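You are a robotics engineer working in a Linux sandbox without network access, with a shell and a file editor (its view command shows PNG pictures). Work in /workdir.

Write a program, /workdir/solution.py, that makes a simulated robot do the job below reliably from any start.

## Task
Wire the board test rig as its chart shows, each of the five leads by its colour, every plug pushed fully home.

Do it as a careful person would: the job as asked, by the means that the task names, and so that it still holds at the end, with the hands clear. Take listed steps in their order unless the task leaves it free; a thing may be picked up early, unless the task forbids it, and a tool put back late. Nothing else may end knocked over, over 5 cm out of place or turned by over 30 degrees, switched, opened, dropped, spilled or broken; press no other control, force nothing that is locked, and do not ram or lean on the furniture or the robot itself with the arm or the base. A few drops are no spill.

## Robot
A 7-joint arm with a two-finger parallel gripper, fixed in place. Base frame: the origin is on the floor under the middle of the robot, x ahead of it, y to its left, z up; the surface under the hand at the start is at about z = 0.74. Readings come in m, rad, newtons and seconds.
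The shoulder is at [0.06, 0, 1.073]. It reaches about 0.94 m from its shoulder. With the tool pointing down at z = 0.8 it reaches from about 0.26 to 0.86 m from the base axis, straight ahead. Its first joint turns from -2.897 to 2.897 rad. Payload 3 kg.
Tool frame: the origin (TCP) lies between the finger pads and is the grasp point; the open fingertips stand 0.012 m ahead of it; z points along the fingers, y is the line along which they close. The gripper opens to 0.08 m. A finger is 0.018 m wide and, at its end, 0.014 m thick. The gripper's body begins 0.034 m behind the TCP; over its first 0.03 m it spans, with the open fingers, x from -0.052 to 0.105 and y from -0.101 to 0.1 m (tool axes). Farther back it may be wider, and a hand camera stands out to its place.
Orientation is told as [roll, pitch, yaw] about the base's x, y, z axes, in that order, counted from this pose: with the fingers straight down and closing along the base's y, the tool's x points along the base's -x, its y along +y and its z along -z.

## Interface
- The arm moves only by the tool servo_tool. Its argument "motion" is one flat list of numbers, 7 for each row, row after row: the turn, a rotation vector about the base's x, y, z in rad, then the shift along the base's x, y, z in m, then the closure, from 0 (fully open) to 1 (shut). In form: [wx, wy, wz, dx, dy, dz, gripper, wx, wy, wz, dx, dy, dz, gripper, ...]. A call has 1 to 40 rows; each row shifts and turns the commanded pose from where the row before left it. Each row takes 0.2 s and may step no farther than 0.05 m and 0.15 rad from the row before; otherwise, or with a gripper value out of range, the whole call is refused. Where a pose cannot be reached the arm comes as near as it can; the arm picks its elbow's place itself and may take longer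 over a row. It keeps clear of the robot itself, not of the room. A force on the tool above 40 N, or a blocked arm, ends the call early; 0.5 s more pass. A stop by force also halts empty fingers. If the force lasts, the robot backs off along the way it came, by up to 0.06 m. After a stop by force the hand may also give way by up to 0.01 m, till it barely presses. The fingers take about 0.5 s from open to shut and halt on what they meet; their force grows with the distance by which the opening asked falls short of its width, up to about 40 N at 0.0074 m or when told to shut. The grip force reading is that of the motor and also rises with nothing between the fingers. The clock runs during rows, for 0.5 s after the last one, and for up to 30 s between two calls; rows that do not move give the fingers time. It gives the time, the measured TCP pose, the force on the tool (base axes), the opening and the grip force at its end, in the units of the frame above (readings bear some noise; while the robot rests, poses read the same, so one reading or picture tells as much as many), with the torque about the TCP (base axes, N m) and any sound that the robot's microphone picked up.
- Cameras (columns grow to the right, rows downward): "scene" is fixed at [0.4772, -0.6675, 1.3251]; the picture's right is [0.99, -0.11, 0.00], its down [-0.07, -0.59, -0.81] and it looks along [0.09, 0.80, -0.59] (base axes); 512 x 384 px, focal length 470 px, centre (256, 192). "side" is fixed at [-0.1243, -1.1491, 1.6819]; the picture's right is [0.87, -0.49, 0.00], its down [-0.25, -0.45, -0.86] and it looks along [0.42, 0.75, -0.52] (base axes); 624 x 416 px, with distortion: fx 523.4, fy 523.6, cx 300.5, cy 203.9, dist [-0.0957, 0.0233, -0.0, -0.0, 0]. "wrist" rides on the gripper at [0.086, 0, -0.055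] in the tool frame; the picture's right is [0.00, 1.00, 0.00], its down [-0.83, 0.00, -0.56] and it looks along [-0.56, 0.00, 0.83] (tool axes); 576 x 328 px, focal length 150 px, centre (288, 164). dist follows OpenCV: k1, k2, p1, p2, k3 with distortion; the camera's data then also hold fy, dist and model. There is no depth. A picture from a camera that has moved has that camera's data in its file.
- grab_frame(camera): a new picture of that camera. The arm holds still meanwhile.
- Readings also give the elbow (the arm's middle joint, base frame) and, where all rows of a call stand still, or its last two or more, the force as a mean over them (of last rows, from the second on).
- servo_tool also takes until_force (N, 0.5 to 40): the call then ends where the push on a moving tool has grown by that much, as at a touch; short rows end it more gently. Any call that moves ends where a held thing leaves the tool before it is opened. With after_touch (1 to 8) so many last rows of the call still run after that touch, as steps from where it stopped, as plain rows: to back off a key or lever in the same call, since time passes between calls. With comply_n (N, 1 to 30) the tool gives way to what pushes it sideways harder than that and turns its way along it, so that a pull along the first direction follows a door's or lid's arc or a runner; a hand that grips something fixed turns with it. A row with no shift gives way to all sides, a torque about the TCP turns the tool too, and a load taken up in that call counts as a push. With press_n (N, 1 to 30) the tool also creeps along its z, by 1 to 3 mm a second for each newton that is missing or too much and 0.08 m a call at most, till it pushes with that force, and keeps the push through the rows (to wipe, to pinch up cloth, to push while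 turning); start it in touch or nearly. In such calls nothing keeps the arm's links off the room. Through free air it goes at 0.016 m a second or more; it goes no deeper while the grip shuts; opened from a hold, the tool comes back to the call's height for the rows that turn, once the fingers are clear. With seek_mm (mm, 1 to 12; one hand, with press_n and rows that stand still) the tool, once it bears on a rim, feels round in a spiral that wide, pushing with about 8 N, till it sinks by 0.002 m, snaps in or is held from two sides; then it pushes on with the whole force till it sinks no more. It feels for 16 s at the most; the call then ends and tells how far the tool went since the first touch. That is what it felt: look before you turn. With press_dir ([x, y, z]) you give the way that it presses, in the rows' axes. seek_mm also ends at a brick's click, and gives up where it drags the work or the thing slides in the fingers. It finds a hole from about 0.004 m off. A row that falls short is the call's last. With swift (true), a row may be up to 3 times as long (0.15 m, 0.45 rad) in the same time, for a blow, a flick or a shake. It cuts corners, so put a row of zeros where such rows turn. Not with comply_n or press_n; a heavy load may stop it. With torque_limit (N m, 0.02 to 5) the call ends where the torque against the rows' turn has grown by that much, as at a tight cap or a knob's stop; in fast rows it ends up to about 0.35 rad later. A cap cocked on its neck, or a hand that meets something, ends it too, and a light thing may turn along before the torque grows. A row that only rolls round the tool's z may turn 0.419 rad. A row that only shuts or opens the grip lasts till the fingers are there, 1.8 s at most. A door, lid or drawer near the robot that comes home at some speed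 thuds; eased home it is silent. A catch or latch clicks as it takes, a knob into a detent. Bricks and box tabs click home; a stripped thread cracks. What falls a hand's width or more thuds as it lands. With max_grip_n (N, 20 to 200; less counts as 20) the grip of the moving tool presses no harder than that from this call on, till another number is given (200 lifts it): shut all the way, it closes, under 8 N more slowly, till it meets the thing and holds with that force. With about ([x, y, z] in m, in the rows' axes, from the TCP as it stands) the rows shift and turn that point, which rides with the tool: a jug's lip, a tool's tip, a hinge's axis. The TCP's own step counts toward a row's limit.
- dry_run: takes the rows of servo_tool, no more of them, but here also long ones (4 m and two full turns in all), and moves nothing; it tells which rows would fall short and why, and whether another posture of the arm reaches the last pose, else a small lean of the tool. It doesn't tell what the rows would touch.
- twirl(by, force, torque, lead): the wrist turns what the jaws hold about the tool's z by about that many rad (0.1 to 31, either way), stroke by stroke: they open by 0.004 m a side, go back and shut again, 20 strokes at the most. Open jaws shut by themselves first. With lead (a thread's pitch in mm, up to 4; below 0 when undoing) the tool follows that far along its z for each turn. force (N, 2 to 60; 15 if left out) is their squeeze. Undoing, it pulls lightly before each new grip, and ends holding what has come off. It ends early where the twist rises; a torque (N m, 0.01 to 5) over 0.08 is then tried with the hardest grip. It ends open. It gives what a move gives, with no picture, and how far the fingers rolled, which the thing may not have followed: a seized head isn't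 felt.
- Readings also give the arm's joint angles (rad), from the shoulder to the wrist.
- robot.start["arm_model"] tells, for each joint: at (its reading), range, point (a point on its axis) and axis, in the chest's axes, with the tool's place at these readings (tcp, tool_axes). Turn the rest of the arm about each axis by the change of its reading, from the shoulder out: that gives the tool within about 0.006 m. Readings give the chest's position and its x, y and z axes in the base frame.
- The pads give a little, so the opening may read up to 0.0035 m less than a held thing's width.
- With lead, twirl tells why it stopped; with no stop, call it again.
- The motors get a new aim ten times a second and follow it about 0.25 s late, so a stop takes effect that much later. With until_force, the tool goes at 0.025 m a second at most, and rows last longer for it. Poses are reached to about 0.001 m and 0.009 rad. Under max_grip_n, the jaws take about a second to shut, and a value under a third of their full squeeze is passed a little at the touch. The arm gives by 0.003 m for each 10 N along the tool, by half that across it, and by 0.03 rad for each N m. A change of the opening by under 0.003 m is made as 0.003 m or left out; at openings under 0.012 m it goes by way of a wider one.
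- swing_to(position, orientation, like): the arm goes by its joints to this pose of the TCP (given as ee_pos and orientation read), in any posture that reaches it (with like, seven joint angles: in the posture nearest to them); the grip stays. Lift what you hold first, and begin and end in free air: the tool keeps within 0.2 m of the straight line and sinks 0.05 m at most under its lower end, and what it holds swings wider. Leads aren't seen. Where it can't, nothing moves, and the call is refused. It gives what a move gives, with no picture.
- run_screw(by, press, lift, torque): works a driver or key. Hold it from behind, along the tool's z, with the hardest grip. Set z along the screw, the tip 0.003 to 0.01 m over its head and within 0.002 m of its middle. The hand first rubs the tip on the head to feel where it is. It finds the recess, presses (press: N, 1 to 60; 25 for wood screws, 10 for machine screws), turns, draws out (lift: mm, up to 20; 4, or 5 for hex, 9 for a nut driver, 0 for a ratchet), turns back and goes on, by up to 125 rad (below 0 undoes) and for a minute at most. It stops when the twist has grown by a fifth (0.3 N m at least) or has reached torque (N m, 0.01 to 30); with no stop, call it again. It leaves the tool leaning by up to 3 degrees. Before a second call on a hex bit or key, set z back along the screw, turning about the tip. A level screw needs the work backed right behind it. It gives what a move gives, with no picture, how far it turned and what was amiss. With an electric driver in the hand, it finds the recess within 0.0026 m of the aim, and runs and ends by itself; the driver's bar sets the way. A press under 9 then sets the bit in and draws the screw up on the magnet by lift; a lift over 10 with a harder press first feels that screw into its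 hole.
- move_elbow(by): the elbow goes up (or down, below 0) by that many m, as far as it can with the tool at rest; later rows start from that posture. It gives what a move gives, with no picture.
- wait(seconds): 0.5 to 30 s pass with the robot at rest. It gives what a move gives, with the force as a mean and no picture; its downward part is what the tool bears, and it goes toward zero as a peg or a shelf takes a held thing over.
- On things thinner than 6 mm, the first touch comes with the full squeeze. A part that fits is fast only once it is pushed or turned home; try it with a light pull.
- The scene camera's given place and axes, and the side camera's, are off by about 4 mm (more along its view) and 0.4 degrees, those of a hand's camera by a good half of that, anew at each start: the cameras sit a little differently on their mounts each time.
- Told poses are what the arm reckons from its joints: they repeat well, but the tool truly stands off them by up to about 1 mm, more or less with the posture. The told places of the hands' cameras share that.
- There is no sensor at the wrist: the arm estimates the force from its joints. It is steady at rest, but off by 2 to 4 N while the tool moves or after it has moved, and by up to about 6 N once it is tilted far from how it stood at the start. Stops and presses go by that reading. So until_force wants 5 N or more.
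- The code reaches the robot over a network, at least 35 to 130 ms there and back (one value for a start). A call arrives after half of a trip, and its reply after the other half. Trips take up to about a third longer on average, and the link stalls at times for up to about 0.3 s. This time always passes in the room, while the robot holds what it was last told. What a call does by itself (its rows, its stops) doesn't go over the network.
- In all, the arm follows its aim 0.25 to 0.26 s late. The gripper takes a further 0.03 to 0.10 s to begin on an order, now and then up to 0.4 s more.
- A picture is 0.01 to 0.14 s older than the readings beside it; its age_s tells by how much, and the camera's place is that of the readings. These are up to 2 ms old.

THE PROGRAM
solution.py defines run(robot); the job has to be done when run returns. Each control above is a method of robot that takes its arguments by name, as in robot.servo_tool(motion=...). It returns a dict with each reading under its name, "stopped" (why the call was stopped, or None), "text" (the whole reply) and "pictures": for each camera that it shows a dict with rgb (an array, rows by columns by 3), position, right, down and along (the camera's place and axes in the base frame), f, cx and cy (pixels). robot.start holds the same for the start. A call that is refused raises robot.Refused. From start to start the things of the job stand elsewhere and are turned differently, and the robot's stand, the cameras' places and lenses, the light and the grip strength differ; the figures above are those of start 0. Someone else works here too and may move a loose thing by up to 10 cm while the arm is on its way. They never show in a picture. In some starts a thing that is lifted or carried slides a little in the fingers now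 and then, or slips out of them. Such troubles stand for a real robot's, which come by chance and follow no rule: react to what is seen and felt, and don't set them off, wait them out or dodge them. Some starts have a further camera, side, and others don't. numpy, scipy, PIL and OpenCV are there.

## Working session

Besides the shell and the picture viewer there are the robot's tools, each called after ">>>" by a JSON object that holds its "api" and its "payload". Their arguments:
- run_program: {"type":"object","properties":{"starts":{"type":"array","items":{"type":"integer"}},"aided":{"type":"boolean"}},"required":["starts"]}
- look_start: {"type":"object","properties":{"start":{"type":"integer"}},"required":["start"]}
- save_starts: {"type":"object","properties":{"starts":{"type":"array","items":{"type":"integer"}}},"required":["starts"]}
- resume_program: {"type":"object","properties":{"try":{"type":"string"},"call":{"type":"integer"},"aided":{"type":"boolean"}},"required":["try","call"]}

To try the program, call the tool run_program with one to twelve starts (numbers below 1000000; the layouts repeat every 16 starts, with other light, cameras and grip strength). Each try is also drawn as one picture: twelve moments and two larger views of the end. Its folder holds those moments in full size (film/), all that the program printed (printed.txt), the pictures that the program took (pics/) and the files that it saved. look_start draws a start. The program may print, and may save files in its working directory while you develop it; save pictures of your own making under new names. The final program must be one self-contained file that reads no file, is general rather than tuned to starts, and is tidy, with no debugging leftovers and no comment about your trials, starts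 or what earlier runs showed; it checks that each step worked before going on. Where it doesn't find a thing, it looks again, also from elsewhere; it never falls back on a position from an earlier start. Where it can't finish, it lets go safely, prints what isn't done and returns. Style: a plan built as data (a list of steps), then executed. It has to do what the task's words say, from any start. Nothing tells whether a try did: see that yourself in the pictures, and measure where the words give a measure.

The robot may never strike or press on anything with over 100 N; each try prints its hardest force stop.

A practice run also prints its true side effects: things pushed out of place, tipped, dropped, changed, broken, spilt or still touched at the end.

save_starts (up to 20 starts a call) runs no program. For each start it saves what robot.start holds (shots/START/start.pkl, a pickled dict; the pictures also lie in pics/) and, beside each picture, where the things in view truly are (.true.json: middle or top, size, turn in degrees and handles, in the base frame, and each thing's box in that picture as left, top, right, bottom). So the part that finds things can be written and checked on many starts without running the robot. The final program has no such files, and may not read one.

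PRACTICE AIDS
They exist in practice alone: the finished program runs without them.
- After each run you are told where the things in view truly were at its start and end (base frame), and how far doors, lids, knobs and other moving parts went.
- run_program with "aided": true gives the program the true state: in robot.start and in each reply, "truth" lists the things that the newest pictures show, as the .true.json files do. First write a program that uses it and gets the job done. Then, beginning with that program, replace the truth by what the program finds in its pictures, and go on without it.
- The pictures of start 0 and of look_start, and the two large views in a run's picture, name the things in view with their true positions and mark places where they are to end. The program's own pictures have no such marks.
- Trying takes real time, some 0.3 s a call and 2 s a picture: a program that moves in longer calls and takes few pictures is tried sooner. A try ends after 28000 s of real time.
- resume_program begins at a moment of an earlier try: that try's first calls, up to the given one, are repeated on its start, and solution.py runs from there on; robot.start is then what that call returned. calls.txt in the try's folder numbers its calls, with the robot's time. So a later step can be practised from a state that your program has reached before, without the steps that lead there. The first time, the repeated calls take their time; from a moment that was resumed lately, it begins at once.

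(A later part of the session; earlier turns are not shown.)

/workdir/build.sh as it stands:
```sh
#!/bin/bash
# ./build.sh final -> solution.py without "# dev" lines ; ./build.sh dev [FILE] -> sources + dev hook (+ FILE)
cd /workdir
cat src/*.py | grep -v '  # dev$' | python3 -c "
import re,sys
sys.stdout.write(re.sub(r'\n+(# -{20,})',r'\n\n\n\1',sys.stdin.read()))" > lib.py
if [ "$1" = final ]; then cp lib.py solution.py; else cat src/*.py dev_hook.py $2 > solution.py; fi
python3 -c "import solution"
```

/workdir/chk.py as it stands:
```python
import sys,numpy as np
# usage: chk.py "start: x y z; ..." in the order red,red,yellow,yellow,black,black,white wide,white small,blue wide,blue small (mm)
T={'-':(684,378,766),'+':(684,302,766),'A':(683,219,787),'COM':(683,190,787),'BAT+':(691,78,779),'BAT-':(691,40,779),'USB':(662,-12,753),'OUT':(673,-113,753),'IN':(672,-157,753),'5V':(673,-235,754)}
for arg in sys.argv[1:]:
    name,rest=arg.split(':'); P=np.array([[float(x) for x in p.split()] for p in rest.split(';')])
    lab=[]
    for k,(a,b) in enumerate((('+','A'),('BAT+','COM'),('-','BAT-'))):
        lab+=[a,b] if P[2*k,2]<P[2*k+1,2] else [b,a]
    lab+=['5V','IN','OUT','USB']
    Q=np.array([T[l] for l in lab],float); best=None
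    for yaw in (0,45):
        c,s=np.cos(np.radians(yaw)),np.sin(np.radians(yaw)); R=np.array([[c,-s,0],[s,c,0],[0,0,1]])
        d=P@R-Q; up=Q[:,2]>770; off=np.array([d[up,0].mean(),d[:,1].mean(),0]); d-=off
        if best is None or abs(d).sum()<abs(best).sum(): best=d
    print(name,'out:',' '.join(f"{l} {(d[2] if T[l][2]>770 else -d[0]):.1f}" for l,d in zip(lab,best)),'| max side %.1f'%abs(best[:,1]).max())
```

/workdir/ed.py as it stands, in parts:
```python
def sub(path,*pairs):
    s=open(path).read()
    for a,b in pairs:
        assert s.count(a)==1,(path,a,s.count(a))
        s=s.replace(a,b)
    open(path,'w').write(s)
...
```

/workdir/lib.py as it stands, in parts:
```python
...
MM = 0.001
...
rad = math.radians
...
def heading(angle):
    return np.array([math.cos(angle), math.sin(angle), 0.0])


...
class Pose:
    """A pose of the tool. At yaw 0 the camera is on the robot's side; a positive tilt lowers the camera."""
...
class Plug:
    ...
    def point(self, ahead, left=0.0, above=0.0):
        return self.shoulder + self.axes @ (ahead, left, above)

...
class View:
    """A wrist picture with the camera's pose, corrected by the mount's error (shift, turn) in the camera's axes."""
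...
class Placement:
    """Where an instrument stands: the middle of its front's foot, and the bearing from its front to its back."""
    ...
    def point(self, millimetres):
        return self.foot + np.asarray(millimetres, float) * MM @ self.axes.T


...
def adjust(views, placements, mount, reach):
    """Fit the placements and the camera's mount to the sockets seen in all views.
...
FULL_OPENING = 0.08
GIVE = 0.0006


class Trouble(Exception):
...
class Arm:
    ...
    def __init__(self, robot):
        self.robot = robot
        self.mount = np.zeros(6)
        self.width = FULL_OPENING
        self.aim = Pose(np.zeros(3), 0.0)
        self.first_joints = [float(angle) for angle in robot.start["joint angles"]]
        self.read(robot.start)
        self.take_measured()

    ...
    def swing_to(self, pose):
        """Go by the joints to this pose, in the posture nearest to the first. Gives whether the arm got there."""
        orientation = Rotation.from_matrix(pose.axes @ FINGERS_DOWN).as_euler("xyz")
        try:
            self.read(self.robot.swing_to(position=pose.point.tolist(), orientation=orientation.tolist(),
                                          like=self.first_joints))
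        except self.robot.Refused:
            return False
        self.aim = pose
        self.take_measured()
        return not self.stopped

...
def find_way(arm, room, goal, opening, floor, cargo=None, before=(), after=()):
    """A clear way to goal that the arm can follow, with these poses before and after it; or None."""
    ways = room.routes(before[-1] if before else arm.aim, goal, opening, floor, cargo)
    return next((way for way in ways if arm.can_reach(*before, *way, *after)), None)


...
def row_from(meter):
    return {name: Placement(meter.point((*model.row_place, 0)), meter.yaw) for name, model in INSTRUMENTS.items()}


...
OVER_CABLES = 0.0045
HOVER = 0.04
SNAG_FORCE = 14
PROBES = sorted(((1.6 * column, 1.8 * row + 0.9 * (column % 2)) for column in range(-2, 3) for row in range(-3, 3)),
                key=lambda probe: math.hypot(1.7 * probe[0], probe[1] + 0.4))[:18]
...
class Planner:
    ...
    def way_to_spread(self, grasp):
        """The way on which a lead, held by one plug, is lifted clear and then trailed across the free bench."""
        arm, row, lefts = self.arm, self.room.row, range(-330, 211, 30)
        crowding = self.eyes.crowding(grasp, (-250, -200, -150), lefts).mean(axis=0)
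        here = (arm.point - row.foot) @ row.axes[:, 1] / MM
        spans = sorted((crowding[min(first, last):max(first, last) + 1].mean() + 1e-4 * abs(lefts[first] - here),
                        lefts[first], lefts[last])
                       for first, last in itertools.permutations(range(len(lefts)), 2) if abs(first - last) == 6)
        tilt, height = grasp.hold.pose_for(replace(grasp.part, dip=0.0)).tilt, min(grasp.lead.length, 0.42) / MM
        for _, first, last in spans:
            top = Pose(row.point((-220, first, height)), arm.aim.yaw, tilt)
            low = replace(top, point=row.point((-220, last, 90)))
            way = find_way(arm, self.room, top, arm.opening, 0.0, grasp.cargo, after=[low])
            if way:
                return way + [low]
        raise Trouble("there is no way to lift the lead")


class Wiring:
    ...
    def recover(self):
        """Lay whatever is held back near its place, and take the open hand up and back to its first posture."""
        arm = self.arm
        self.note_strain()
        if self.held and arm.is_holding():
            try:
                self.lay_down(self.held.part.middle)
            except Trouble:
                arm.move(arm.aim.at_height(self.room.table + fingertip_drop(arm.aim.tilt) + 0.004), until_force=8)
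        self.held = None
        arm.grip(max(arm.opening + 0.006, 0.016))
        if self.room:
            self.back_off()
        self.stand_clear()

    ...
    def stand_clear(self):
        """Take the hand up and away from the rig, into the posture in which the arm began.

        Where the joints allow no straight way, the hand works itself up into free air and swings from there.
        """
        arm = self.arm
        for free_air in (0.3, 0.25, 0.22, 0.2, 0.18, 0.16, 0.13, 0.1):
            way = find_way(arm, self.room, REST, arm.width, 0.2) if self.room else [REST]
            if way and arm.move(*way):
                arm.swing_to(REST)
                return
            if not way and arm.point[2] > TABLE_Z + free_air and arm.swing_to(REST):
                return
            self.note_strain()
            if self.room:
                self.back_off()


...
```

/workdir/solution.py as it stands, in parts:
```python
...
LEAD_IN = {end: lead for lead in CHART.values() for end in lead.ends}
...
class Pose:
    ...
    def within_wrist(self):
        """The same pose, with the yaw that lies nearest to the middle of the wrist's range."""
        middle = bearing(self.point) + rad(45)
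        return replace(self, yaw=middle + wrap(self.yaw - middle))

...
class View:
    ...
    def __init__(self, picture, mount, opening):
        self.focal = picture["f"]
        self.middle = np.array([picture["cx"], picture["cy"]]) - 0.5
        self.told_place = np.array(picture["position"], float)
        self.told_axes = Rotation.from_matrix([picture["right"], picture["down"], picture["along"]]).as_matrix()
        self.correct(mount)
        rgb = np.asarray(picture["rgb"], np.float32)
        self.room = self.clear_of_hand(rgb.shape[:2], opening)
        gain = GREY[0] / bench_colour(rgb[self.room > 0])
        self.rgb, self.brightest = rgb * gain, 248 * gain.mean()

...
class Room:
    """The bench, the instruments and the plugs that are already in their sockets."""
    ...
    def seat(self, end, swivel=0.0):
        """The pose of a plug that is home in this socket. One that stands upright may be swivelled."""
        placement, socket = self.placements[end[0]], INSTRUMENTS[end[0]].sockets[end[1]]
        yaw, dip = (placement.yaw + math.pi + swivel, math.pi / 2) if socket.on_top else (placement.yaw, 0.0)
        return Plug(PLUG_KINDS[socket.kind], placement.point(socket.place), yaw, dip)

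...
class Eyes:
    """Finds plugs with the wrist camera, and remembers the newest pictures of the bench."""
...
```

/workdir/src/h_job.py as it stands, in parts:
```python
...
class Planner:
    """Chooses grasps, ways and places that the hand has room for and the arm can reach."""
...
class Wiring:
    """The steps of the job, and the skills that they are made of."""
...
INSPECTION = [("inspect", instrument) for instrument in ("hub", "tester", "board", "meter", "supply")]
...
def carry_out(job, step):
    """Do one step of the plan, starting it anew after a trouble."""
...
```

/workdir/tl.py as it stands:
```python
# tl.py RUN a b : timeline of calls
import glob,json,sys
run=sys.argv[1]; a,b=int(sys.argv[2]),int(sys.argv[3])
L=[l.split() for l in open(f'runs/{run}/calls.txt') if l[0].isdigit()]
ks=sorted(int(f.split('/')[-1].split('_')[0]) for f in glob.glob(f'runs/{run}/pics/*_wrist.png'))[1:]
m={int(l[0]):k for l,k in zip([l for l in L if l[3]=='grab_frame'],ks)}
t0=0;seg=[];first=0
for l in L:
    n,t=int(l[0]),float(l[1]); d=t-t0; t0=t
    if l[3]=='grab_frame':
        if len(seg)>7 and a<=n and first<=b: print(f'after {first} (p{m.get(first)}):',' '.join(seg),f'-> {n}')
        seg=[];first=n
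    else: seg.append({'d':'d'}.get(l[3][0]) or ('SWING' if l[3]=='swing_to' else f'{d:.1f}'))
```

View /workdir/v/m.png

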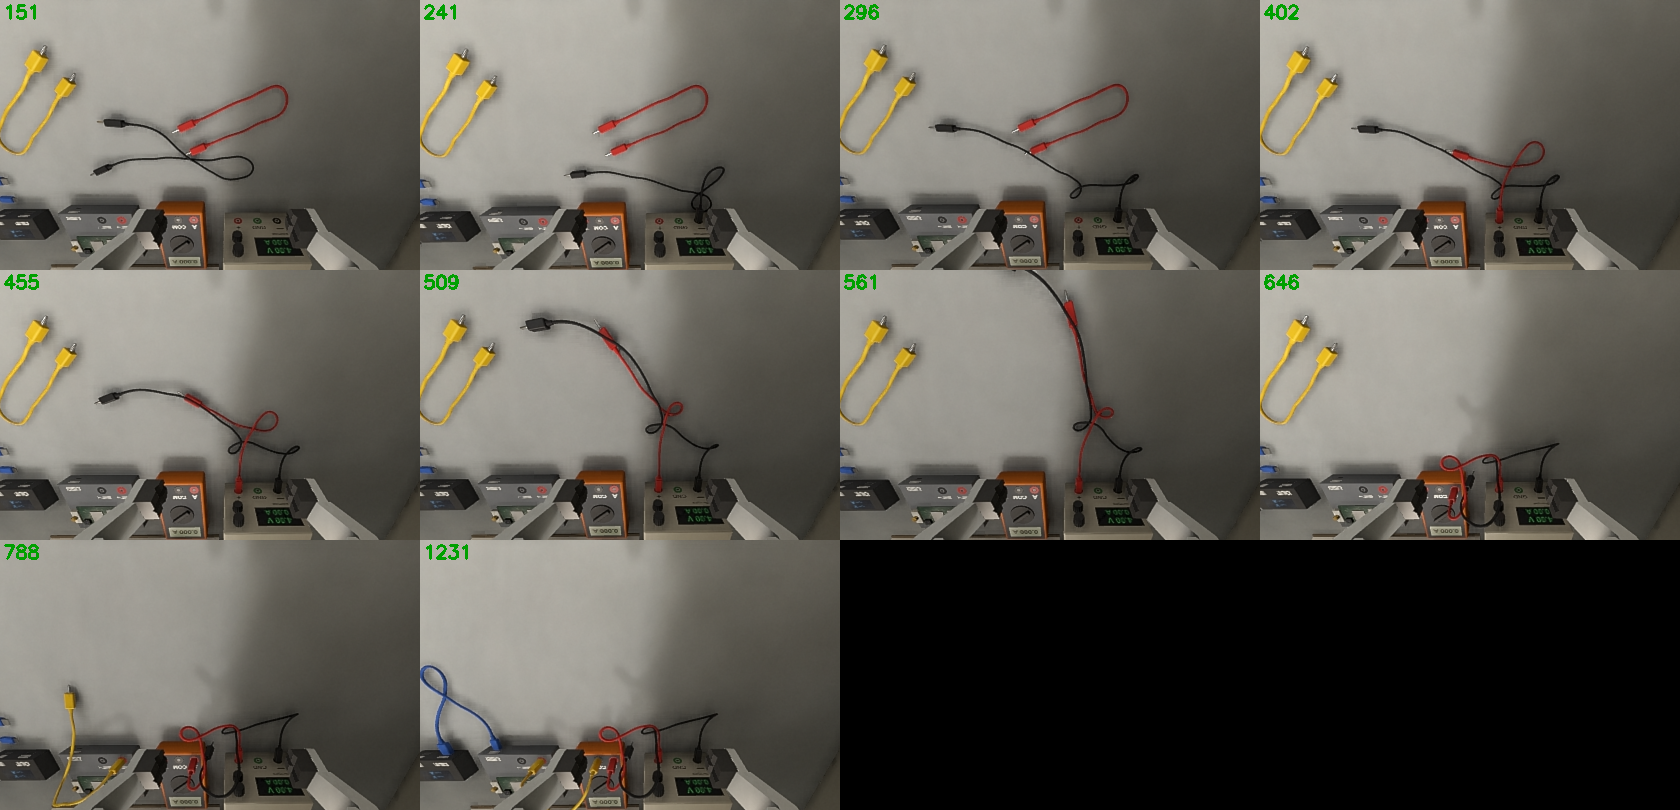

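```bash
cd /workdir && cp -r src src_060 && python3 - <<'E'
from ed import sub
sub('src/d_arm.py',
 ('''        self.first_joints = [float(angle) for angle in robot.start["joint angles"]]\n''',''),
 ('in the posture nearest to the first.','with the elbow up.'),
 ('like=self.first_joints','like=ELBOW_UP'),
 ('GIVE = 0.0006\n','GIVE = 0.0006\nELBOW_UP = [0.0, -0.3, 0.0, 2.5, 0.0, 0.9, 0.0]\n'))
sub('src/h_job.py',
 ('take the open hand up and back to its first posture.','take the open hand up and back to rest.'),
 ('into the posture in which the arm began.',"into the arm's posture of rest."),
 ('''lifted clear and then trailed across the free bench."""
''','''lifted clear and then trailed across the free bench.

        A lead that is too long to be lifted clear is trailed on to the far end, to drag its other plug out.
        """
'''),
 ('''min(grasp.lead.length, 0.42) / MM
        for _, first, last in spans:
            top = Pose(row.point((-220, first, height)), arm.aim.yaw, tilt)
            low = replace(top, point=row.point((-220, last, 90)))
            way = find_way(arm, self.room, top, arm.opening, 0.0, grasp.cargo, after=[low])
            if way:
                return way + [low]
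''','''min(grasp.lead.length, HIGHEST_LIFT)
        for _, first, last in spans:
            top = Pose(row.point((-220, first, height / MM)), arm.aim.yaw, tilt)
            for end in [(-280, -510), (-250, -450)] * (height < grasp.lead.length) + [(-220, last)]:
                low = replace(top, point=row.point((*end, 90)))
                way = find_way(arm, self.room, top, arm.opening, 0.0, grasp.cargo, after=[low])
                if way:
                    return way + [low]
'''),
 ('HOVER = 0.04\n','HOVER = 0.04\nHIGHEST_LIFT = 0.42\n'))
E
./build.sh final && awk 'length>120' solution.py; diff solution_060.py solution.py
cat > offsurvey.py <<'E'
# offsurvey.py RUN x y yawdeg : placements and mount from a run's survey pictures
import sys,glob,json,numpy as np
from PIL import Image
from lib import *
run=sys.argv[1]; x,y,yaw=map(float,sys.argv[2:5])
ks=sorted(int(f.split('/')[-1].split('_')[0]) for f in glob.glob(f'runs/{run}/pics/*_wrist.png'))[4:20]
views=[]
for k in ks:
    j=json.load(open(f'runs/{run}/pics/{k:03d}_wrist.json')); j['rgb']=np.array(Image.open(f'runs/{run}/pics/{k:03d}_wrist.png').convert('RGB'))
    views.append(View(j,np.zeros(6),0.08))
foot=np.array([x,y,0.74])-heading(rad(yaw))*0.017
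p=row_from(Placement(foot,rad(yaw))); m=np.zeros(6)
for reach in (9,3): p,m,c=adjust(views,p,m,reach)
print('#',c)
print('PL =',{n:(q.foot.tolist(),float(q.yaw)) for n,q in p.items()}); print('MOUNT =',m.tolist())
E
python3 offsurvey.py 062_start222 0.455 0.582 45 > exp222.py; cat exp222.py | cut -c1-200; python3 tl.py 062_start222 1380 1450
```

```text
586a587
> ELBOW_UP = [0.0, -0.3, 0.0, 2.5, 0.0, 0.9, 0.0]
601d601
<         self.first_joints = [float(angle) for angle in robot.start["joint angles"]]
712c712
<         """Go by the joints to this pose, in the posture nearest to the first. Gives whether the arm got there."""
---
>         """Go by the joints to this pose, with the elbow up. Gives whether the arm got there."""
716c716
<                                           like=self.first_joints))
---
>                                           like=ELBOW_UP))
# {'supply': 7, 'meter': 11, 'board': 11, 'tester': 5, 'hub': 4}
PL = {'supply': ([0.3577680487457536, 0.6958361404698524, 0.7394614428876443], 0.7816961422272043), 'meter': ([0.44301854733648194, 0.5691422904185212, 0.7396565381785892], 0.7825712178599086), 'board
MOUNT = [0.001117078851701976, -0.0002779303285618148, 0.004135686499935852, -0.000298690464066, -0.001113557053421575, -0.002991639553569896]
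after 1382 (p1443): d 6.6 3.3 1.4 2.8 d 23.5 16.1 d 6.0 1.2 1.8 1.3 1.4 d 6.7 0.8 -> 1400
after 1430 (p1492): 1.0 1.1 0.8 0.7 2.6 0.8 1.2 d 11.0 1.5 0.8 0.7 0.8 0.8 0.7 0.8 0.7 0.8 0.8 0.7 1.2 0.9 1.4 0.8 0.8 0.7 0.8 0.7 1.2 1.4 1.3 d 8.0 0.7 -> 1465Traceback (most recent call last):
  File "<stdin>", line 7, in <module>
  File "/workdir/ed.py", line 4, in sub
    assert s.count(a)==1,(path,a,s.count(a))
           ^^^^^^^^^^^^^
AssertionError: ('src/h_job.py', 'min(grasp.lead.length, 0.42) / MM\n        for _, first, last in spans:\n            top = Pose(row.point((-220, first, height)), arm.aim.yaw, tilt)\n            low = replace(top, point=row.point((-220, last, 90)))\n            way = find_way(arm, self.room, top, arm.opening, 0.0, grasp.cargo, after=[low])\n            if way:\n                return way + [low]\n', 0)
```

```bash
cd /workdir && grep -n -A18 "def way_to_spread" src/h_job.py; cat ed.py
```

```text
244:    def way_to_spread(self, grasp):
245-        """The way on which a lead, held by one plug, is lifted clear and then trailed across the free bench."""
246-        arm, row, lefts = self.arm, self.room.row, range(-330, 211, 30)
247-        crowding = self.eyes.crowding(grasp, (-250, -200, -150), lefts).mean(axis=0)
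248-        here = (arm.point - row.foot) @ row.axes[:, 1] / MM
249-        spans = sorted((crowding[min(first, last):max(first, last) + 1].mean() + 1e-4 * abs(lefts[first] - here),
250-                        lefts[first], lefts[last])
251-                       for first, last in itertools.permutations(range(len(lefts)), 2) if abs(first - last) == 6)
252-        tilt, height = grasp.hold.pose_for(replace(grasp.part, dip=0.0)).tilt, min(grasp.lead.length, 0.42) / MM
253-        for _, first, last in spans:
254-            top = Pose(row.point((-220, first, height)), arm.aim.yaw, tilt)
255-            low = replace(top, point=row.point((-220, last, 90)))
256-            way = find_way(arm, self.room, top, arm.opening, 0.0, grasp.cargo, after=[low])
257-            if way:
258-                print('    spread', first, last)  # dev
259-                return way + [low]
260-        raise Trouble("there is no way to lift the lead")
261-
262-
def sub(path,*pairs):
    s=open(path).read()
    for a,b in pairs:
        assert s.count(a)==1,(path,a,s.count(a))
        s=s.replace(a,b)
    open(path,'w').write(s)
def cut(path,a,b):
    s=open(path).read(); i=s.index(a); j=s.index(b,i) if b else len(s); return s[i:j]
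```

```bash
cd /workdir && python3 - <<'E'
from ed import sub
sub('src/h_job.py',
 ('take the open hand up and back to its first posture.','take the open hand up and back to rest.'),
 ('into the posture in which the arm began.',"into the arm's posture of rest."),
 ('''lifted clear and then trailed across the free bench."""
''','''lifted clear and then trailed across the free bench.

        A lead that is too long to be lifted clear is trailed on to the far end, to drag its other plug out.
        """
'''),
 ('''min(grasp.lead.length, 0.42) / MM
        for _, first, last in spans:
            top = Pose(row.point((-220, first, height)), arm.aim.yaw, tilt)
            low = replace(top, point=row.point((-220, last, 90)))
            way = find_way(arm, self.room, top, arm.opening, 0.0, grasp.cargo, after=[low])
            if way:
                print('    spread', first, last)  # dev
                return way + [low]
''','''min(grasp.lead.length, HIGHEST_LIFT)
        for _, first, last in spans:
            top = Pose(row.point((-220, first, height / MM)), arm.aim.yaw, tilt)
            for end in [(-280, -510), (-250, -450)] * (height < grasp.lead.length) + [(-220, last)]:
                low = replace(top, point=row.point((*end, 90)))
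                way = find_way(arm, self.room, top, arm.opening, 0.0, grasp.cargo, after=[low])
                if way:
                    print('    spread', first, end)  # dev
                    return way + [low]
'''),
 ('HOVER = 0.04\n','HOVER = 0.04\nHIGHEST_LIFT = 0.42\n'))
E
./build.sh final && awk 'length>120' solution.py; cp solution.py solution_064.py
cat >> exp222.py <<'E'


def run(robot):
    job = Wiring(robot)
    job.arm.mount = np.array(MOUNT)
    job.room = Room({n: Placement(np.array(f), y) for n, (f, y) in PL.items()})
    job.eyes = Eyes(job.arm, job.room)
    job.planner = Planner(job.arm, job.room, job.eyes)
    for end in LEAD_IN:
        if end != ("board", "BAT-"):
            job.room.seated[end] = job.room.seat(end)
    spread = job.planner.way_to_spread
    def loud(grasp):
        way = spread(grasp)
        print("spread", [np.round((p.point - job.room.row.foot) @ job.room.row.axes / MM) for p in way[-2:]])
        return way
    job.planner.way_to_spread = loud
    job.arm.aim = job.arm.aim.within_wrist()
    for step in [("connect_last", "black"), *INSPECTION, ("stand_clear",)]:
        carry_out(job, step)
    print(len(job.verified), np.round(job.arm.joints, 2))
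E
cat exp222.py >> solution.py
```

```text
(no output)
```

>>> {"api": "resume_program", "payload": {"try": "062_start222", "call": 1382}}

```text
start 222: the program ran to its end; ended at 5315 s after 2857 calls; force stops 0; side effects: none; picture: runs/065_start222/film.png
truly, at the start (base frame, m): red test lead middle [0.239, 0.538, 0.743]; red banana plug middle [0.321, 0.481, 0.746], turned -112.0 degrees; red banana plug middle [0.337, 0.52, 0.746], turned -112.0 degrees; yellow test lead middle [0.499, 0.29, 0.743]; yellow banana plug middle [0.395, 0.279, 0.746], turned 85.0 degrees; yellow banana plug middle [0.399, 0.32, 0.746], turned 85.0 degrees; black test lead middle [0.382, 0.531, 0.742]; black banana plug middle [0.491, 0.422, 0.746], turned -110.0 degrees; black banana plug middle [0.506, 0.462, 0.746], turned -110.0 degrees; white usb lead middle [0.643, 0.198, 0.742]; white wide usb plug middle [0.548, 0.216, 0.744], turned 68.0 degrees; white small usb plug middle [0.559, 0.239, 0.744], turned 78.0 degrees; blue usb lead middle [0.732, 0.232, 0.742]; blue wide usb plug middle [0.651, 0.293, 0.744], turned 41.0 degrees; blue small usb plug middle [0.683, 0.321, 0.744], turned 41.0 degrees
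truly, at the end (base frame, m): red test lead middle [0.396, 0.574, 0.782]; red banana plug middle [0.376, 0.661, 0.766], turned -44.0 degrees; red banana plug middle [0.434, 0.602, 0.787], turned 141.0 degrees; yellow test lead middle [0.528, 0.578, 0.842]; yellow banana plug middle [0.455, 0.582, 0.787], turned -90.0 degrees; yellow banana plug middle [0.54, 0.508, 0.779], turned 135.0 degrees; black test lead middle [0.329, 0.535, 0.759]; black banana plug middle [0.448, 0.533, 0.748], turned 14.0 degrees; black banana plug middle [0.33, 0.489, 0.754], turned 140.0 degrees; white usb lead middle [0.659, 0.239, 0.747]; white wide usb plug middle [0.748, 0.274, 0.754], turned -45.0 degrees; white small usb plug middle [0.693, 0.329, 0.753], turned -45.0 degrees; blue usb lead middle [0.551, 0.362, 0.746]; blue wide usb plug middle [0.662, 0.36, 0.753], turned -45.0 degrees; blue small usb plug middle [0.583, 0.424, 0.753], turned -45.0 degrees
Trouble in step ('connect_last', 'black'): the fingers closed on nothing
Trouble in step ('connect_last', 'black'): the fingers closed on nothing
spread [array([-220.,  180.,  420.]), array([-280., -510.,   90.])]
spread [array([-220.,  180.,  420.]), array([-280., -510.,   90.])]
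spread [array([-220.,  180.,  420.]), array([-280., -510.,   90.])]
Trouble in step ('connect_last', 'black'): neither plug of the lead was found where the fingers can take it
Trouble in step ('connect_last', 'black'): neither plug of the lead was found where the fingers can take it
Trouble in step ('connect_last', 'black'): neither plug of the lead was found where the fingers can take it
Trouble in step ('connect_last', 'black'): neither plug of the lead was found where the fingers can take it
8 [ 0.   -0.32 -0.    2.55  0.    0.91 -0.01]
```

```bash
cd /workdir && cp solution_060.py solution.py && cat > ov.py <<'E'
# ov.py RUN [a b]: leftmost overview picture of each overview
import sys,glob,json,cv2,numpy as np
run=sys.argv[1]; a,b=(int(sys.argv[2]),int(sys.argv[3])) if len(sys.argv)>2 else (0,10**9)
ks=sorted(int(f.split('/')[-1].split('_')[0]) for f in glob.glob(f'runs/{run}/pics/*_wrist.png'))
groups=[];last=-99
for k in ks:
    d=json.load(open(f'runs/{run}/pics/{k:03d}_wrist.json'))
    if a<=k<=b and abs(d['position'][2]-1.0)<0.003:
        if k-last>9: groups.append([])
        groups[-1].append((d['position'][1],k)); last=k
ims=[]
for g in groups:
    k=sorted(g)[-2 if len(g)>1 else -1][1]
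    im=cv2.imread(f'runs/{run}/pics/{k:03d}_wrist.png')[:250,90:490].copy(); cv2.putText(im,str(k),(3,18),0,0.6,(0,160,0),2); ims.append(im)
ims=ims[:24]
while len(ims)%4: ims.append(ims[0]*0)
cv2.imwrite('v/m.png',np.vstack([np.hstack(ims[i:i+4]) for i in range(0,len(ims),4)])); print(len(groups))
E
python3 ov.py 065_start222
```

```text
41
```

View /workdir/v/m.png

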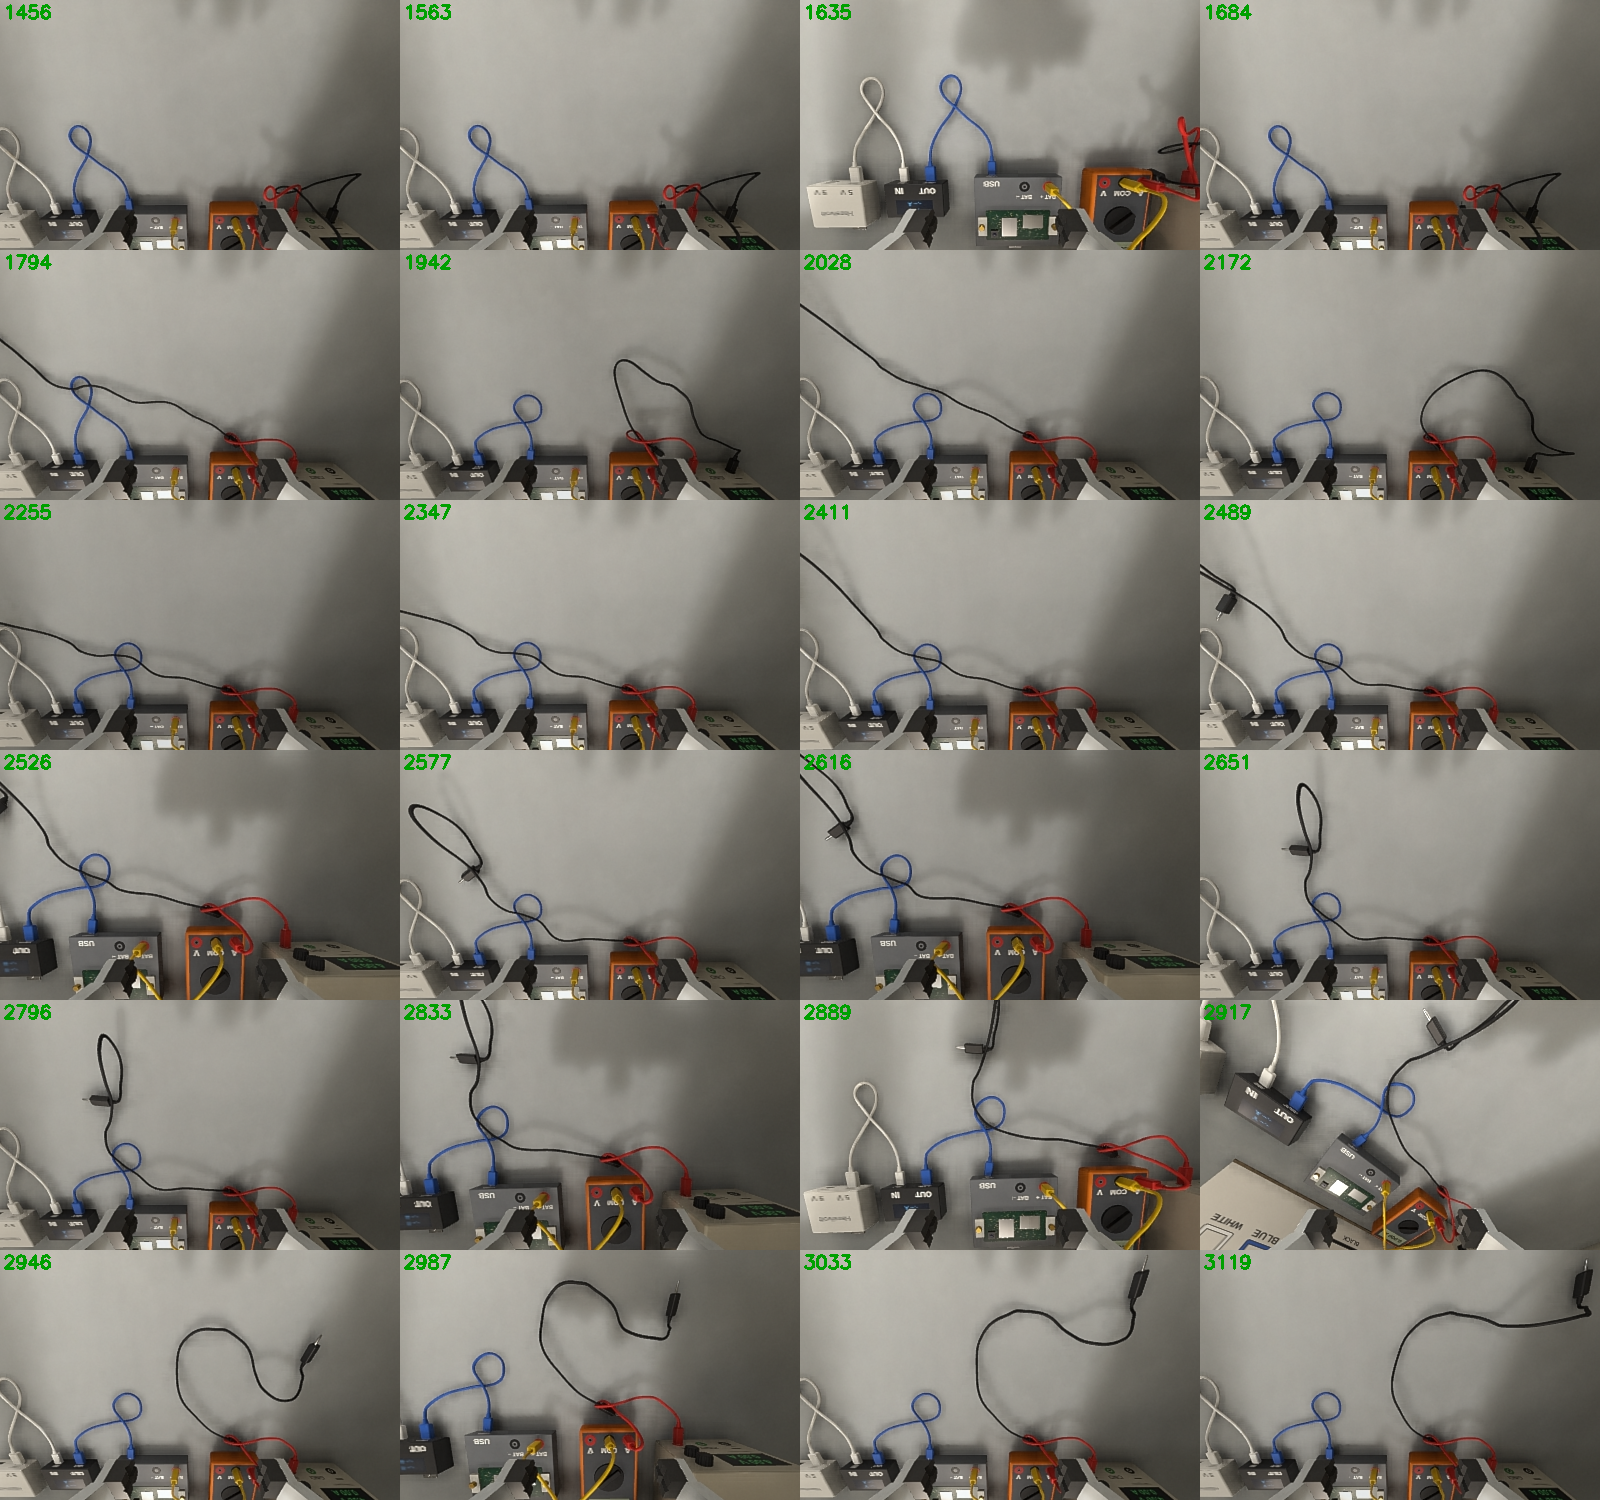

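```bash
cd /workdir && cp src_060/h_job.py src/h_job.py && python3 - <<'E'
from ed import sub
sub('src/h_job.py',
 ('take the open hand up and back to its first posture.','take the open hand up and back to rest.'),
 ('into the posture in which the arm began.',"into the arm's posture of rest."))
E
./build.sh final && awk 'length>120' solution.py; cp solution.py solution_066.py; diff solution_060.py solution.py; md5sum solution.py
```

```text
586a587
> ELBOW_UP = [0.0, -0.3, 0.0, 2.5, 0.0, 0.9, 0.0]
601d601
<         self.first_joints = [float(angle) for angle in robot.start["joint angles"]]
712c712
<         """Go by the joints to this pose, in the posture nearest to the first. Gives whether the arm got there."""
---
>         """Go by the joints to this pose, with the elbow up. Gives whether the arm got there."""
716c716
<                                           like=self.first_joints))
---
>                                           like=ELBOW_UP))
1787c1787
<         """Lay whatever is held back near its place, and take the open hand up and back to its first posture."""
---
>         """Lay whatever is held back near its place, and take the open hand up and back to rest."""
1861c1861
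<         """Take the hand up and away from the rig, into the posture in which the arm began.
---
>         """Take the hand up and away from the rig, into the arm's posture of rest.
580fef6ba6ba085c14e40a4da6901bad  solution.py
```

>>> {"api": "run_program", "payload": {"starts": [219,226,227,228,229,230]}}

```text
start 219: the program ran to its end; ended at 1726 s after 1502 calls; force stops 0; side effects: none; picture: runs/066_start219/film.png
truly, at the start (base frame, m): red test lead middle [0.327, 0.63, 0.743]; red banana plug middle [0.36, 0.535, 0.746], turned -149.0 degrees; red banana plug middle [0.395, 0.557, 0.746], turned -149.0 degrees; yellow test lead middle [0.538, 0.321, 0.743]; yellow banana plug middle [0.482, 0.41, 0.746], turned 21.0 degrees; yellow banana plug middle [0.521, 0.425, 0.746], turned 21.0 degrees; black test lead middle [0.365, 0.615, 0.745]; black banana plug middle [0.476, 0.515, 0.746], turned -123.0 degrees; black banana plug middle [0.499, 0.55, 0.746], turned -123.0 degrees; white usb lead middle [0.646, 0.198, 0.742]; white wide usb plug middle [0.593, 0.279, 0.744], turned 20.0 degrees; white small usb plug middle [0.633, 0.294, 0.744], turned 20.0 degrees; blue usb lead middle [0.676, 0.302, 0.742]; blue wide usb plug middle [0.599, 0.369, 0.744], turned 37.0 degrees; blue small usb plug middle [0.633, 0.394, 0.744], turned 37.0 degrees
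truly, at the end (base frame, m): red test lead middle [0.401, 0.619, 0.797]; red banana plug middle [0.469, 0.638, 0.787], turned 136.0 degrees; red banana plug middle [0.411, 0.697, 0.766], turned -45.0 degrees; yellow test lead middle [0.564, 0.612, 0.844]; yellow banana plug middle [0.49, 0.618, 0.787], turned -89.0 degrees; yellow banana plug middle [0.575, 0.544, 0.779], turned 135.0 degrees; black test lead middle [0.428, 0.592, 0.77]; black banana plug middle [0.602, 0.517, 0.779], turned 135.0 degrees; black banana plug middle [0.358, 0.751, 0.766], turned -45.0 degrees; white usb lead middle [0.7, 0.272, 0.747]; white wide usb plug middle [0.783, 0.309, 0.754], turned -45.0 degrees; white small usb plug middle [0.728, 0.364, 0.753], turned -44.0 degrees; blue usb lead middle [0.651, 0.364, 0.746]; blue wide usb plug middle [0.697, 0.395, 0.752], turned -45.0 degrees; blue small usb plug middle [0.618, 0.46, 0.753], turned -45.0 degrees
Trouble in step ('connect', 'black', 0): the fingers did not get down beside the plug
Trouble in step ('connect', 'black', 0): the fingers did not get down beside the plug
Trouble in step ('connect', 'black', 0): the fingers did not get down beside the plug
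All ten plugs are home.

start 226: the program ran to its end; ended at 1611 s after 1358 calls; force stops 0; side effects: none; picture: runs/066_start226/film.png
truly, at the start (base frame, m): red test lead middle [0.308, 0.487, 0.743]; red banana plug middle [0.339, 0.392, 0.746], turned -150.0 degrees; red banana plug middle [0.375, 0.413, 0.746], turned -150.0 degrees; yellow test lead middle [0.505, 0.451, 0.743]; yellow banana plug middle [0.428, 0.523, 0.746], turned 35.0 degrees; yellow banana plug middle [0.463, 0.548, 0.746], turned 35.0 degrees; black test lead middle [0.453, 0.531, 0.744]; black banana plug middle [0.509, 0.387, 0.746], turned -136.0 degrees; black banana plug middle [0.54, 0.416, 0.746], turned -137.0 degrees; white usb lead middle [0.737, 0.201, 0.742]; white wide usb plug middle [0.64, 0.207, 0.744], turned 74.0 degrees; white small usb plug middle [0.652, 0.248, 0.744], turned 74.0 degrees; blue usb lead middle [0.713, 0.344, 0.742]; blue wide usb plug middle [0.617, 0.357, 0.744], turned 80.0 degrees; blue small usb plug middle [0.624, 0.398, 0.744], turned 80.0 degrees
truly, at the end (base frame, m): red test lead middle [0.448, 0.585, 0.777]; red banana plug middle [0.505, 0.603, 0.787], turned 135.0 degrees; red banana plug middle [0.447, 0.662, 0.766], turned -45.0 degrees; yellow test lead middle [0.546, 0.563, 0.804]; yellow banana plug middle [0.526, 0.582, 0.787], turned -89.0 degrees; yellow banana plug middle [0.61, 0.508, 0.779], turned 136.0 degrees; black test lead middle [0.485, 0.56, 0.788]; black banana plug middle [0.393, 0.716, 0.766], turned -45.0 degrees; black banana plug middle [0.637, 0.482, 0.779], turned 136.0 degrees; white usb lead middle [0.748, 0.232, 0.747]; white wide usb plug middle [0.819,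 0.274, 0.754], turned -45.0 degrees; white small usb plug middle [0.763, 0.329, 0.753], turned -45.0 degrees; blue usb lead middle [0.643, 0.324, 0.746]; blue wide usb plug middle [0.732, 0.36, 0.753], turned -45.0 degrees; blue small usb plug middle [0.653, 0.424, 0.753], turned -45.0 degrees
All ten plugs are home.

start 227: the program ran to its end; ended at 1571 s after 1368 calls; force stops 0; side effects: none; picture: runs/066_start227/film.png
truly, at the start (base frame, m): red test lead middle [0.453, 0.173, 0.743]; red banana plug middle [0.419, 0.078, 0.746], turned 173.0 degrees; red banana plug middle [0.461, 0.073, 0.746], turned 173.0 degrees; yellow test lead middle [0.474, -0.093, 0.743]; yellow banana plug middle [0.402, -0.016, 0.746], turned 31.0 degrees; yellow banana plug middle [0.438, 0.006, 0.746], turned 31.0 degrees; black test lead middle [0.576, 0.05, 0.742]; black banana plug middle [0.582, -0.102, 0.746], turned -170.0 degrees; black banana plug middle [0.624, -0.095, 0.746], turned -170.0 degrees; white usb lead middle [0.498, -0.309, 0.742]; white wide usb plug middle [0.485, -0.213, 0.744], turned -5.0 degrees; white small usb plug middle [0.527, -0.217, 0.744], turned -5.0 degrees; blue usb lead middle [0.599, -0.329, 0.742]; blue wide usb plug middle [0.589, -0.228, 0.744], turned -6.0 degrees; blue small usb plug middle [0.63, -0.233, 0.744], turned -6.0 degrees
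truly, at the end (base frame, m): red test lead middle [0.632, 0.145, 0.775]; red banana plug middle [0.683, 0.119, 0.787], turned 90.0 degrees; red banana plug middle [0.684, 0.202, 0.766], turned -90.0 degrees; yellow test lead middle [0.735, 0.036, 0.827]; yellow banana plug middle [0.683, 0.09, 0.787], turned -135.0 degrees; yellow banana plug middle [0.691, -0.022, 0.779], turned 91.0 degrees; black test lead middle [0.649, 0.102, 0.779]; black banana plug middle [0.684, 0.278, 0.766], turned -90.0 degrees; black banana plug middle [0.691, -0.06, 0.779], turned 91.0 degrees; white usb lead middle [0.585, -0.295, 0.747]; white wide usb plug middle [0.673, -0.335, 0.754], turned -90.0 degrees; white small usb plug middle [0.672, -0.257, 0.753], turned -90.0 degrees; blue usb lead middle [0.587, -0.18, 0.746]; blue wide usb plug middle [0.673, -0.213, 0.753], turned -90.0 degrees; blue small usb plug middle [0.662, -0.112, 0.753], turned -90.0 degrees
All ten plugs are home.

start 228: the program ran to its end; ended at 1390 s after 1119 calls; force stops 0; side effects: none; picture: runs/066_start228/film.png
truly, at the start (base frame, m): red test lead middle [0.222, 0.414, 0.743]; red banana plug middle [0.311, 0.369, 0.746], turned -104.0 degrees; red banana plug middle [0.322, 0.41, 0.746], turned -104.0 degrees; yellow test lead middle [0.504, 0.329, 0.743]; yellow banana plug middle [0.442, 0.376, 0.746], turned 29.0 degrees; yellow banana plug middle [0.479, 0.397, 0.746], turned 29.0 degrees; black test lead middle [0.289, 0.549, 0.742]; black banana plug middle [0.39, 0.435, 0.746], turned -130.0 degrees; black banana plug middle [0.417, 0.467, 0.746], turned -130.0 degrees; white usb lead middle [0.691, 0.204, 0.742]; white wide usb plug middle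 [0.596, 0.221, 0.744], turned 67.0 degrees; white small usb plug middle [0.612, 0.26, 0.744], turned 67.0 degrees; blue usb lead middle [0.611, 0.227, 0.744]; blue wide usb plug middle [0.542, 0.299, 0.744], turned 31.0 degrees; blue small usb plug middle [0.579, 0.32, 0.744], turned 31.0 degrees
truly, at the end (base frame, m): red test lead middle [0.38, 0.585, 0.776]; red banana plug middle [0.434, 0.603, 0.787], turned 135.0 degrees; red banana plug middle [0.376, 0.662, 0.766], turned -45.0 degrees; yellow test lead middle [0.479, 0.571, 0.829]; yellow banana plug middle [0.455, 0.582, 0.787], turned 180.0 degrees; yellow banana plug middle [0.539, 0.509, 0.779], turned 135.0 degrees; black test lead middle [0.42, 0.565, 0.777]; black banana plug middle [0.322, 0.715, 0.766], turned -45.0 degrees; black banana plug middle [0.567, 0.482, 0.779], turned 136.0 degrees; white usb lead middle [0.671, 0.234, 0.747]; white wide usb plug middle [0.748, 0.274, 0.754], turned -45.0 degrees; white small usb plug middle [0.693, 0.329, 0.753], turned -45.0 degrees; blue usb lead middle [0.578, 0.326, 0.747]; blue wide usb plug middle [0.661, 0.36, 0.752], turned -45.0 degrees; blue small usb plug middle [0.583, 0.424, 0.753], turned -45.0 degrees
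All ten plugs are home.

start 229: the program ran to its end; ended at 1724 s after 1456 calls; force stops 0; side effects: none; picture: runs/066_start229/film.png
truly, at the start (base frame, m): red test lead middle [0.297, 0.467, 0.743]; red banana plug middle [0.347, 0.381, 0.746], turned -138.0 degrees; red banana plug middle [0.378, 0.409, 0.746], turned -138.0 degrees; yellow test lead middle [0.479, 0.269, 0.743]; yellow banana plug middle [0.387, 0.32, 0.746], turned 50.0 degrees; yellow banana plug middle [0.414, 0.352, 0.746], turned 50.0 degrees; black test lead middle [0.358, 0.536, 0.742]; black banana plug middle [0.497, 0.475, 0.746], turned -106.0 degrees; black banana plug middle [0.509, 0.516, 0.746], turned -106.0 degrees; white usb lead middle [0.67, 0.134, 0.742]; white wide usb plug middle [0.604, 0.205, 0.744], turned 30.0 degrees; white small usb plug middle [0.64, 0.226, 0.744], turned 30.0 degrees; blue usb lead middle [0.649, 0.374, 0.742]; blue wide usb plug middle [0.565, 0.431, 0.744], turned 44.0 degrees; blue small usb plug middle [0.596, 0.46, 0.744], turned 44.0 degrees
truly, at the end (base frame, m): red test lead middle [0.414, 0.62, 0.777]; red banana plug middle [0.469, 0.638, 0.787], turned 135.0 degrees; red banana plug middle [0.411, 0.697, 0.766], turned -45.0 degrees; yellow test lead middle [0.566, 0.618, 0.834]; yellow banana plug middle [0.49, 0.617, 0.787], turned -179.0 degrees; yellow banana plug middle [0.575, 0.544, 0.779], turned 136.0 degrees; black test lead middle [0.456, 0.598, 0.779]; black banana plug middle [0.358, 0.751, 0.766], turned -45.0 degrees; black banana plug middle [0.602, 0.517, 0.779], turned 136.0 degrees; white usb lead middle [0.707, 0.269, 0.747]; white wide usb plug middle [0.783, 0.309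, 0.754], turned -45.0 degrees; white small usb plug middle [0.728, 0.364, 0.753], turned -45.0 degrees; blue usb lead middle [0.629, 0.354, 0.753]; blue wide usb plug middle [0.697, 0.396, 0.753], turned 135.0 degrees; blue small usb plug middle [0.618, 0.46, 0.753], turned 136.0 degrees
Trouble in step ('connect', 'yellow', 1, 0): the plug did not go in
All ten plugs are home.

start 230: the program ran to its end; ended at 1548 s after 1289 calls; force stops 0; side effects: none; picture: runs/066_start230/film.png
truly, at the start (base frame, m): red test lead middle [0.288, 0.566, 0.743]; red banana plug middle [0.32, 0.472, 0.746], turned -150.0 degrees; red banana plug middle [0.356, 0.493, 0.746], turned -150.0 degrees; yellow test lead middle [0.448, 0.185, 0.743]; yellow banana plug middle [0.382, 0.266, 0.746], turned 28.0 degrees; yellow banana plug middle [0.419, 0.286, 0.746], turned 27.0 degrees; black test lead middle [0.391, 0.584, 0.742]; black banana plug middle [0.459, 0.449, 0.746], turned -145.0 degrees; black banana plug middle [0.494, 0.473, 0.746], turned -145.0 degrees; white usb lead middle [0.664, 0.171, 0.744]; white wide usb plug middle [0.57, 0.195, 0.744], turned 64.0 degrees; white small usb plug middle [0.59, 0.232, 0.744], turned 63.0 degrees; blue usb lead middle [0.681, 0.235, 0.743]; blue wide usb plug middle [0.619, 0.317, 0.744], turned 27.0 degrees; blue small usb plug middle [0.656, 0.331, 0.744], turned 24.0 degrees
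truly, at the end (base frame, m): red test lead middle [0.404, 0.547, 0.793]; red banana plug middle [0.469, 0.567, 0.787], turned 135.0 degrees; red banana plug middle [0.411, 0.627, 0.766], turned -45.0 degrees; yellow test lead middle [0.564, 0.546, 0.832]; yellow banana plug middle [0.49, 0.547, 0.787], turned -91.0 degrees; yellow banana plug middle [0.575, 0.473, 0.779], turned 136.0 degrees; black test lead middle [0.457, 0.521, 0.773]; black banana plug middle [0.602, 0.446, 0.779], turned 135.0 degrees; black banana plug middle [0.358, 0.68, 0.766], turned -45.0 degrees; white usb lead middle [0.714, 0.197, 0.747]; white wide usb plug middle [0.783, 0.238, 0.754], turned -45.0 degrees; white small usb plug middle [0.728, 0.294, 0.753], turned -45.0 degrees; blue usb lead middle [0.617, 0.287, 0.747]; blue wide usb plug middle [0.697, 0.325, 0.753], turned -45.0 degrees; blue small usb plug middle [0.618, 0.389, 0.753], turned -45.0 degrees
All ten plugs are home.
```

```bash
cd /workdir && md5sum solution.py solution_066.py && ls runs | tail -8 && python3 chk.py "219:469 638 787;411 697 766;490 618 787;575 544 779;602 517 779;358 751 766;783 309 754;728 364 753;697 395 752;618 460 753" "226:505 603 787;447 662 766;526 582 787;610 508 779;393 716 766;637 482 779;819 274 754;763 329 753;732 360 753;653 424 753" "227:683 119 787;684 202 766;683 90 787;691 -22 779;684 278 766;691 -60 779;673 -335 754;672 -257 753;673 -213 753;662 -112 753" "228:434 603 787;376 662 766;455 582 787;539 509 779;322 715 766;567 482 779;748 274 754;693 329 753;661 360 752;583 424 753" "229:469 638 787;411 697 766;490 617 787;575 544 779;358 751 766;602 517 779;783 309 754;728 364 753;697 396 753;618 460 753" "230:469 567 787;411 627 766;490 547 787;575 473 779;602 446 779;358 680 766;783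 238 754;728 294 753;697 325 753;618 389 753"
```

```text
580fef6ba6ba085c14e40a4da6901bad  solution.py
580fef6ba6ba085c14e40a4da6901bad  solution_066.py
063_start219
065_start222
066_start219
066_start226
066_start227
066_start228
066_start229
066_start230
219 out: A 0.0 + 0.7 COM 0.0 BAT+ 0.0 BAT- 0.0 - 0.0 5V 1.0 IN 0.0 OUT 1.0 USB -0.1 | max side 0.6
226 out: A 0.0 + 0.0 COM 0.0 BAT+ 0.0 - 0.0 BAT- 0.0 5V 0.3 IN 0.0 OUT 1.0 USB 0.6 | max side 0.4
227 out: A 0.0 + -0.0 COM 0.0 BAT+ 0.0 - -0.0 BAT- 0.0 5V -0.0 IN -0.0 OUT -0.0 USB -0.0 | max side 0.0
228 out: A 0.0 + 0.4 COM 0.0 BAT+ 0.0 - 1.1 BAT- 0.0 5V 0.7 IN -0.3 OUT 1.4 USB 0.3 | max side 0.8
229 out: A 0.0 + 0.5 COM 0.0 BAT+ 0.0 - -0.2 BAT- 0.0 5V 0.8 IN -0.2 OUT 0.1 USB -0.3 | max side 0.5
230 out: A 0.0 + 0.0 COM 0.0 BAT+ 0.0 BAT- 0.0 - 0.0 5V 1.0 IN -0.7 OUT 0.3 USB -0.1 | max side 0.7
```

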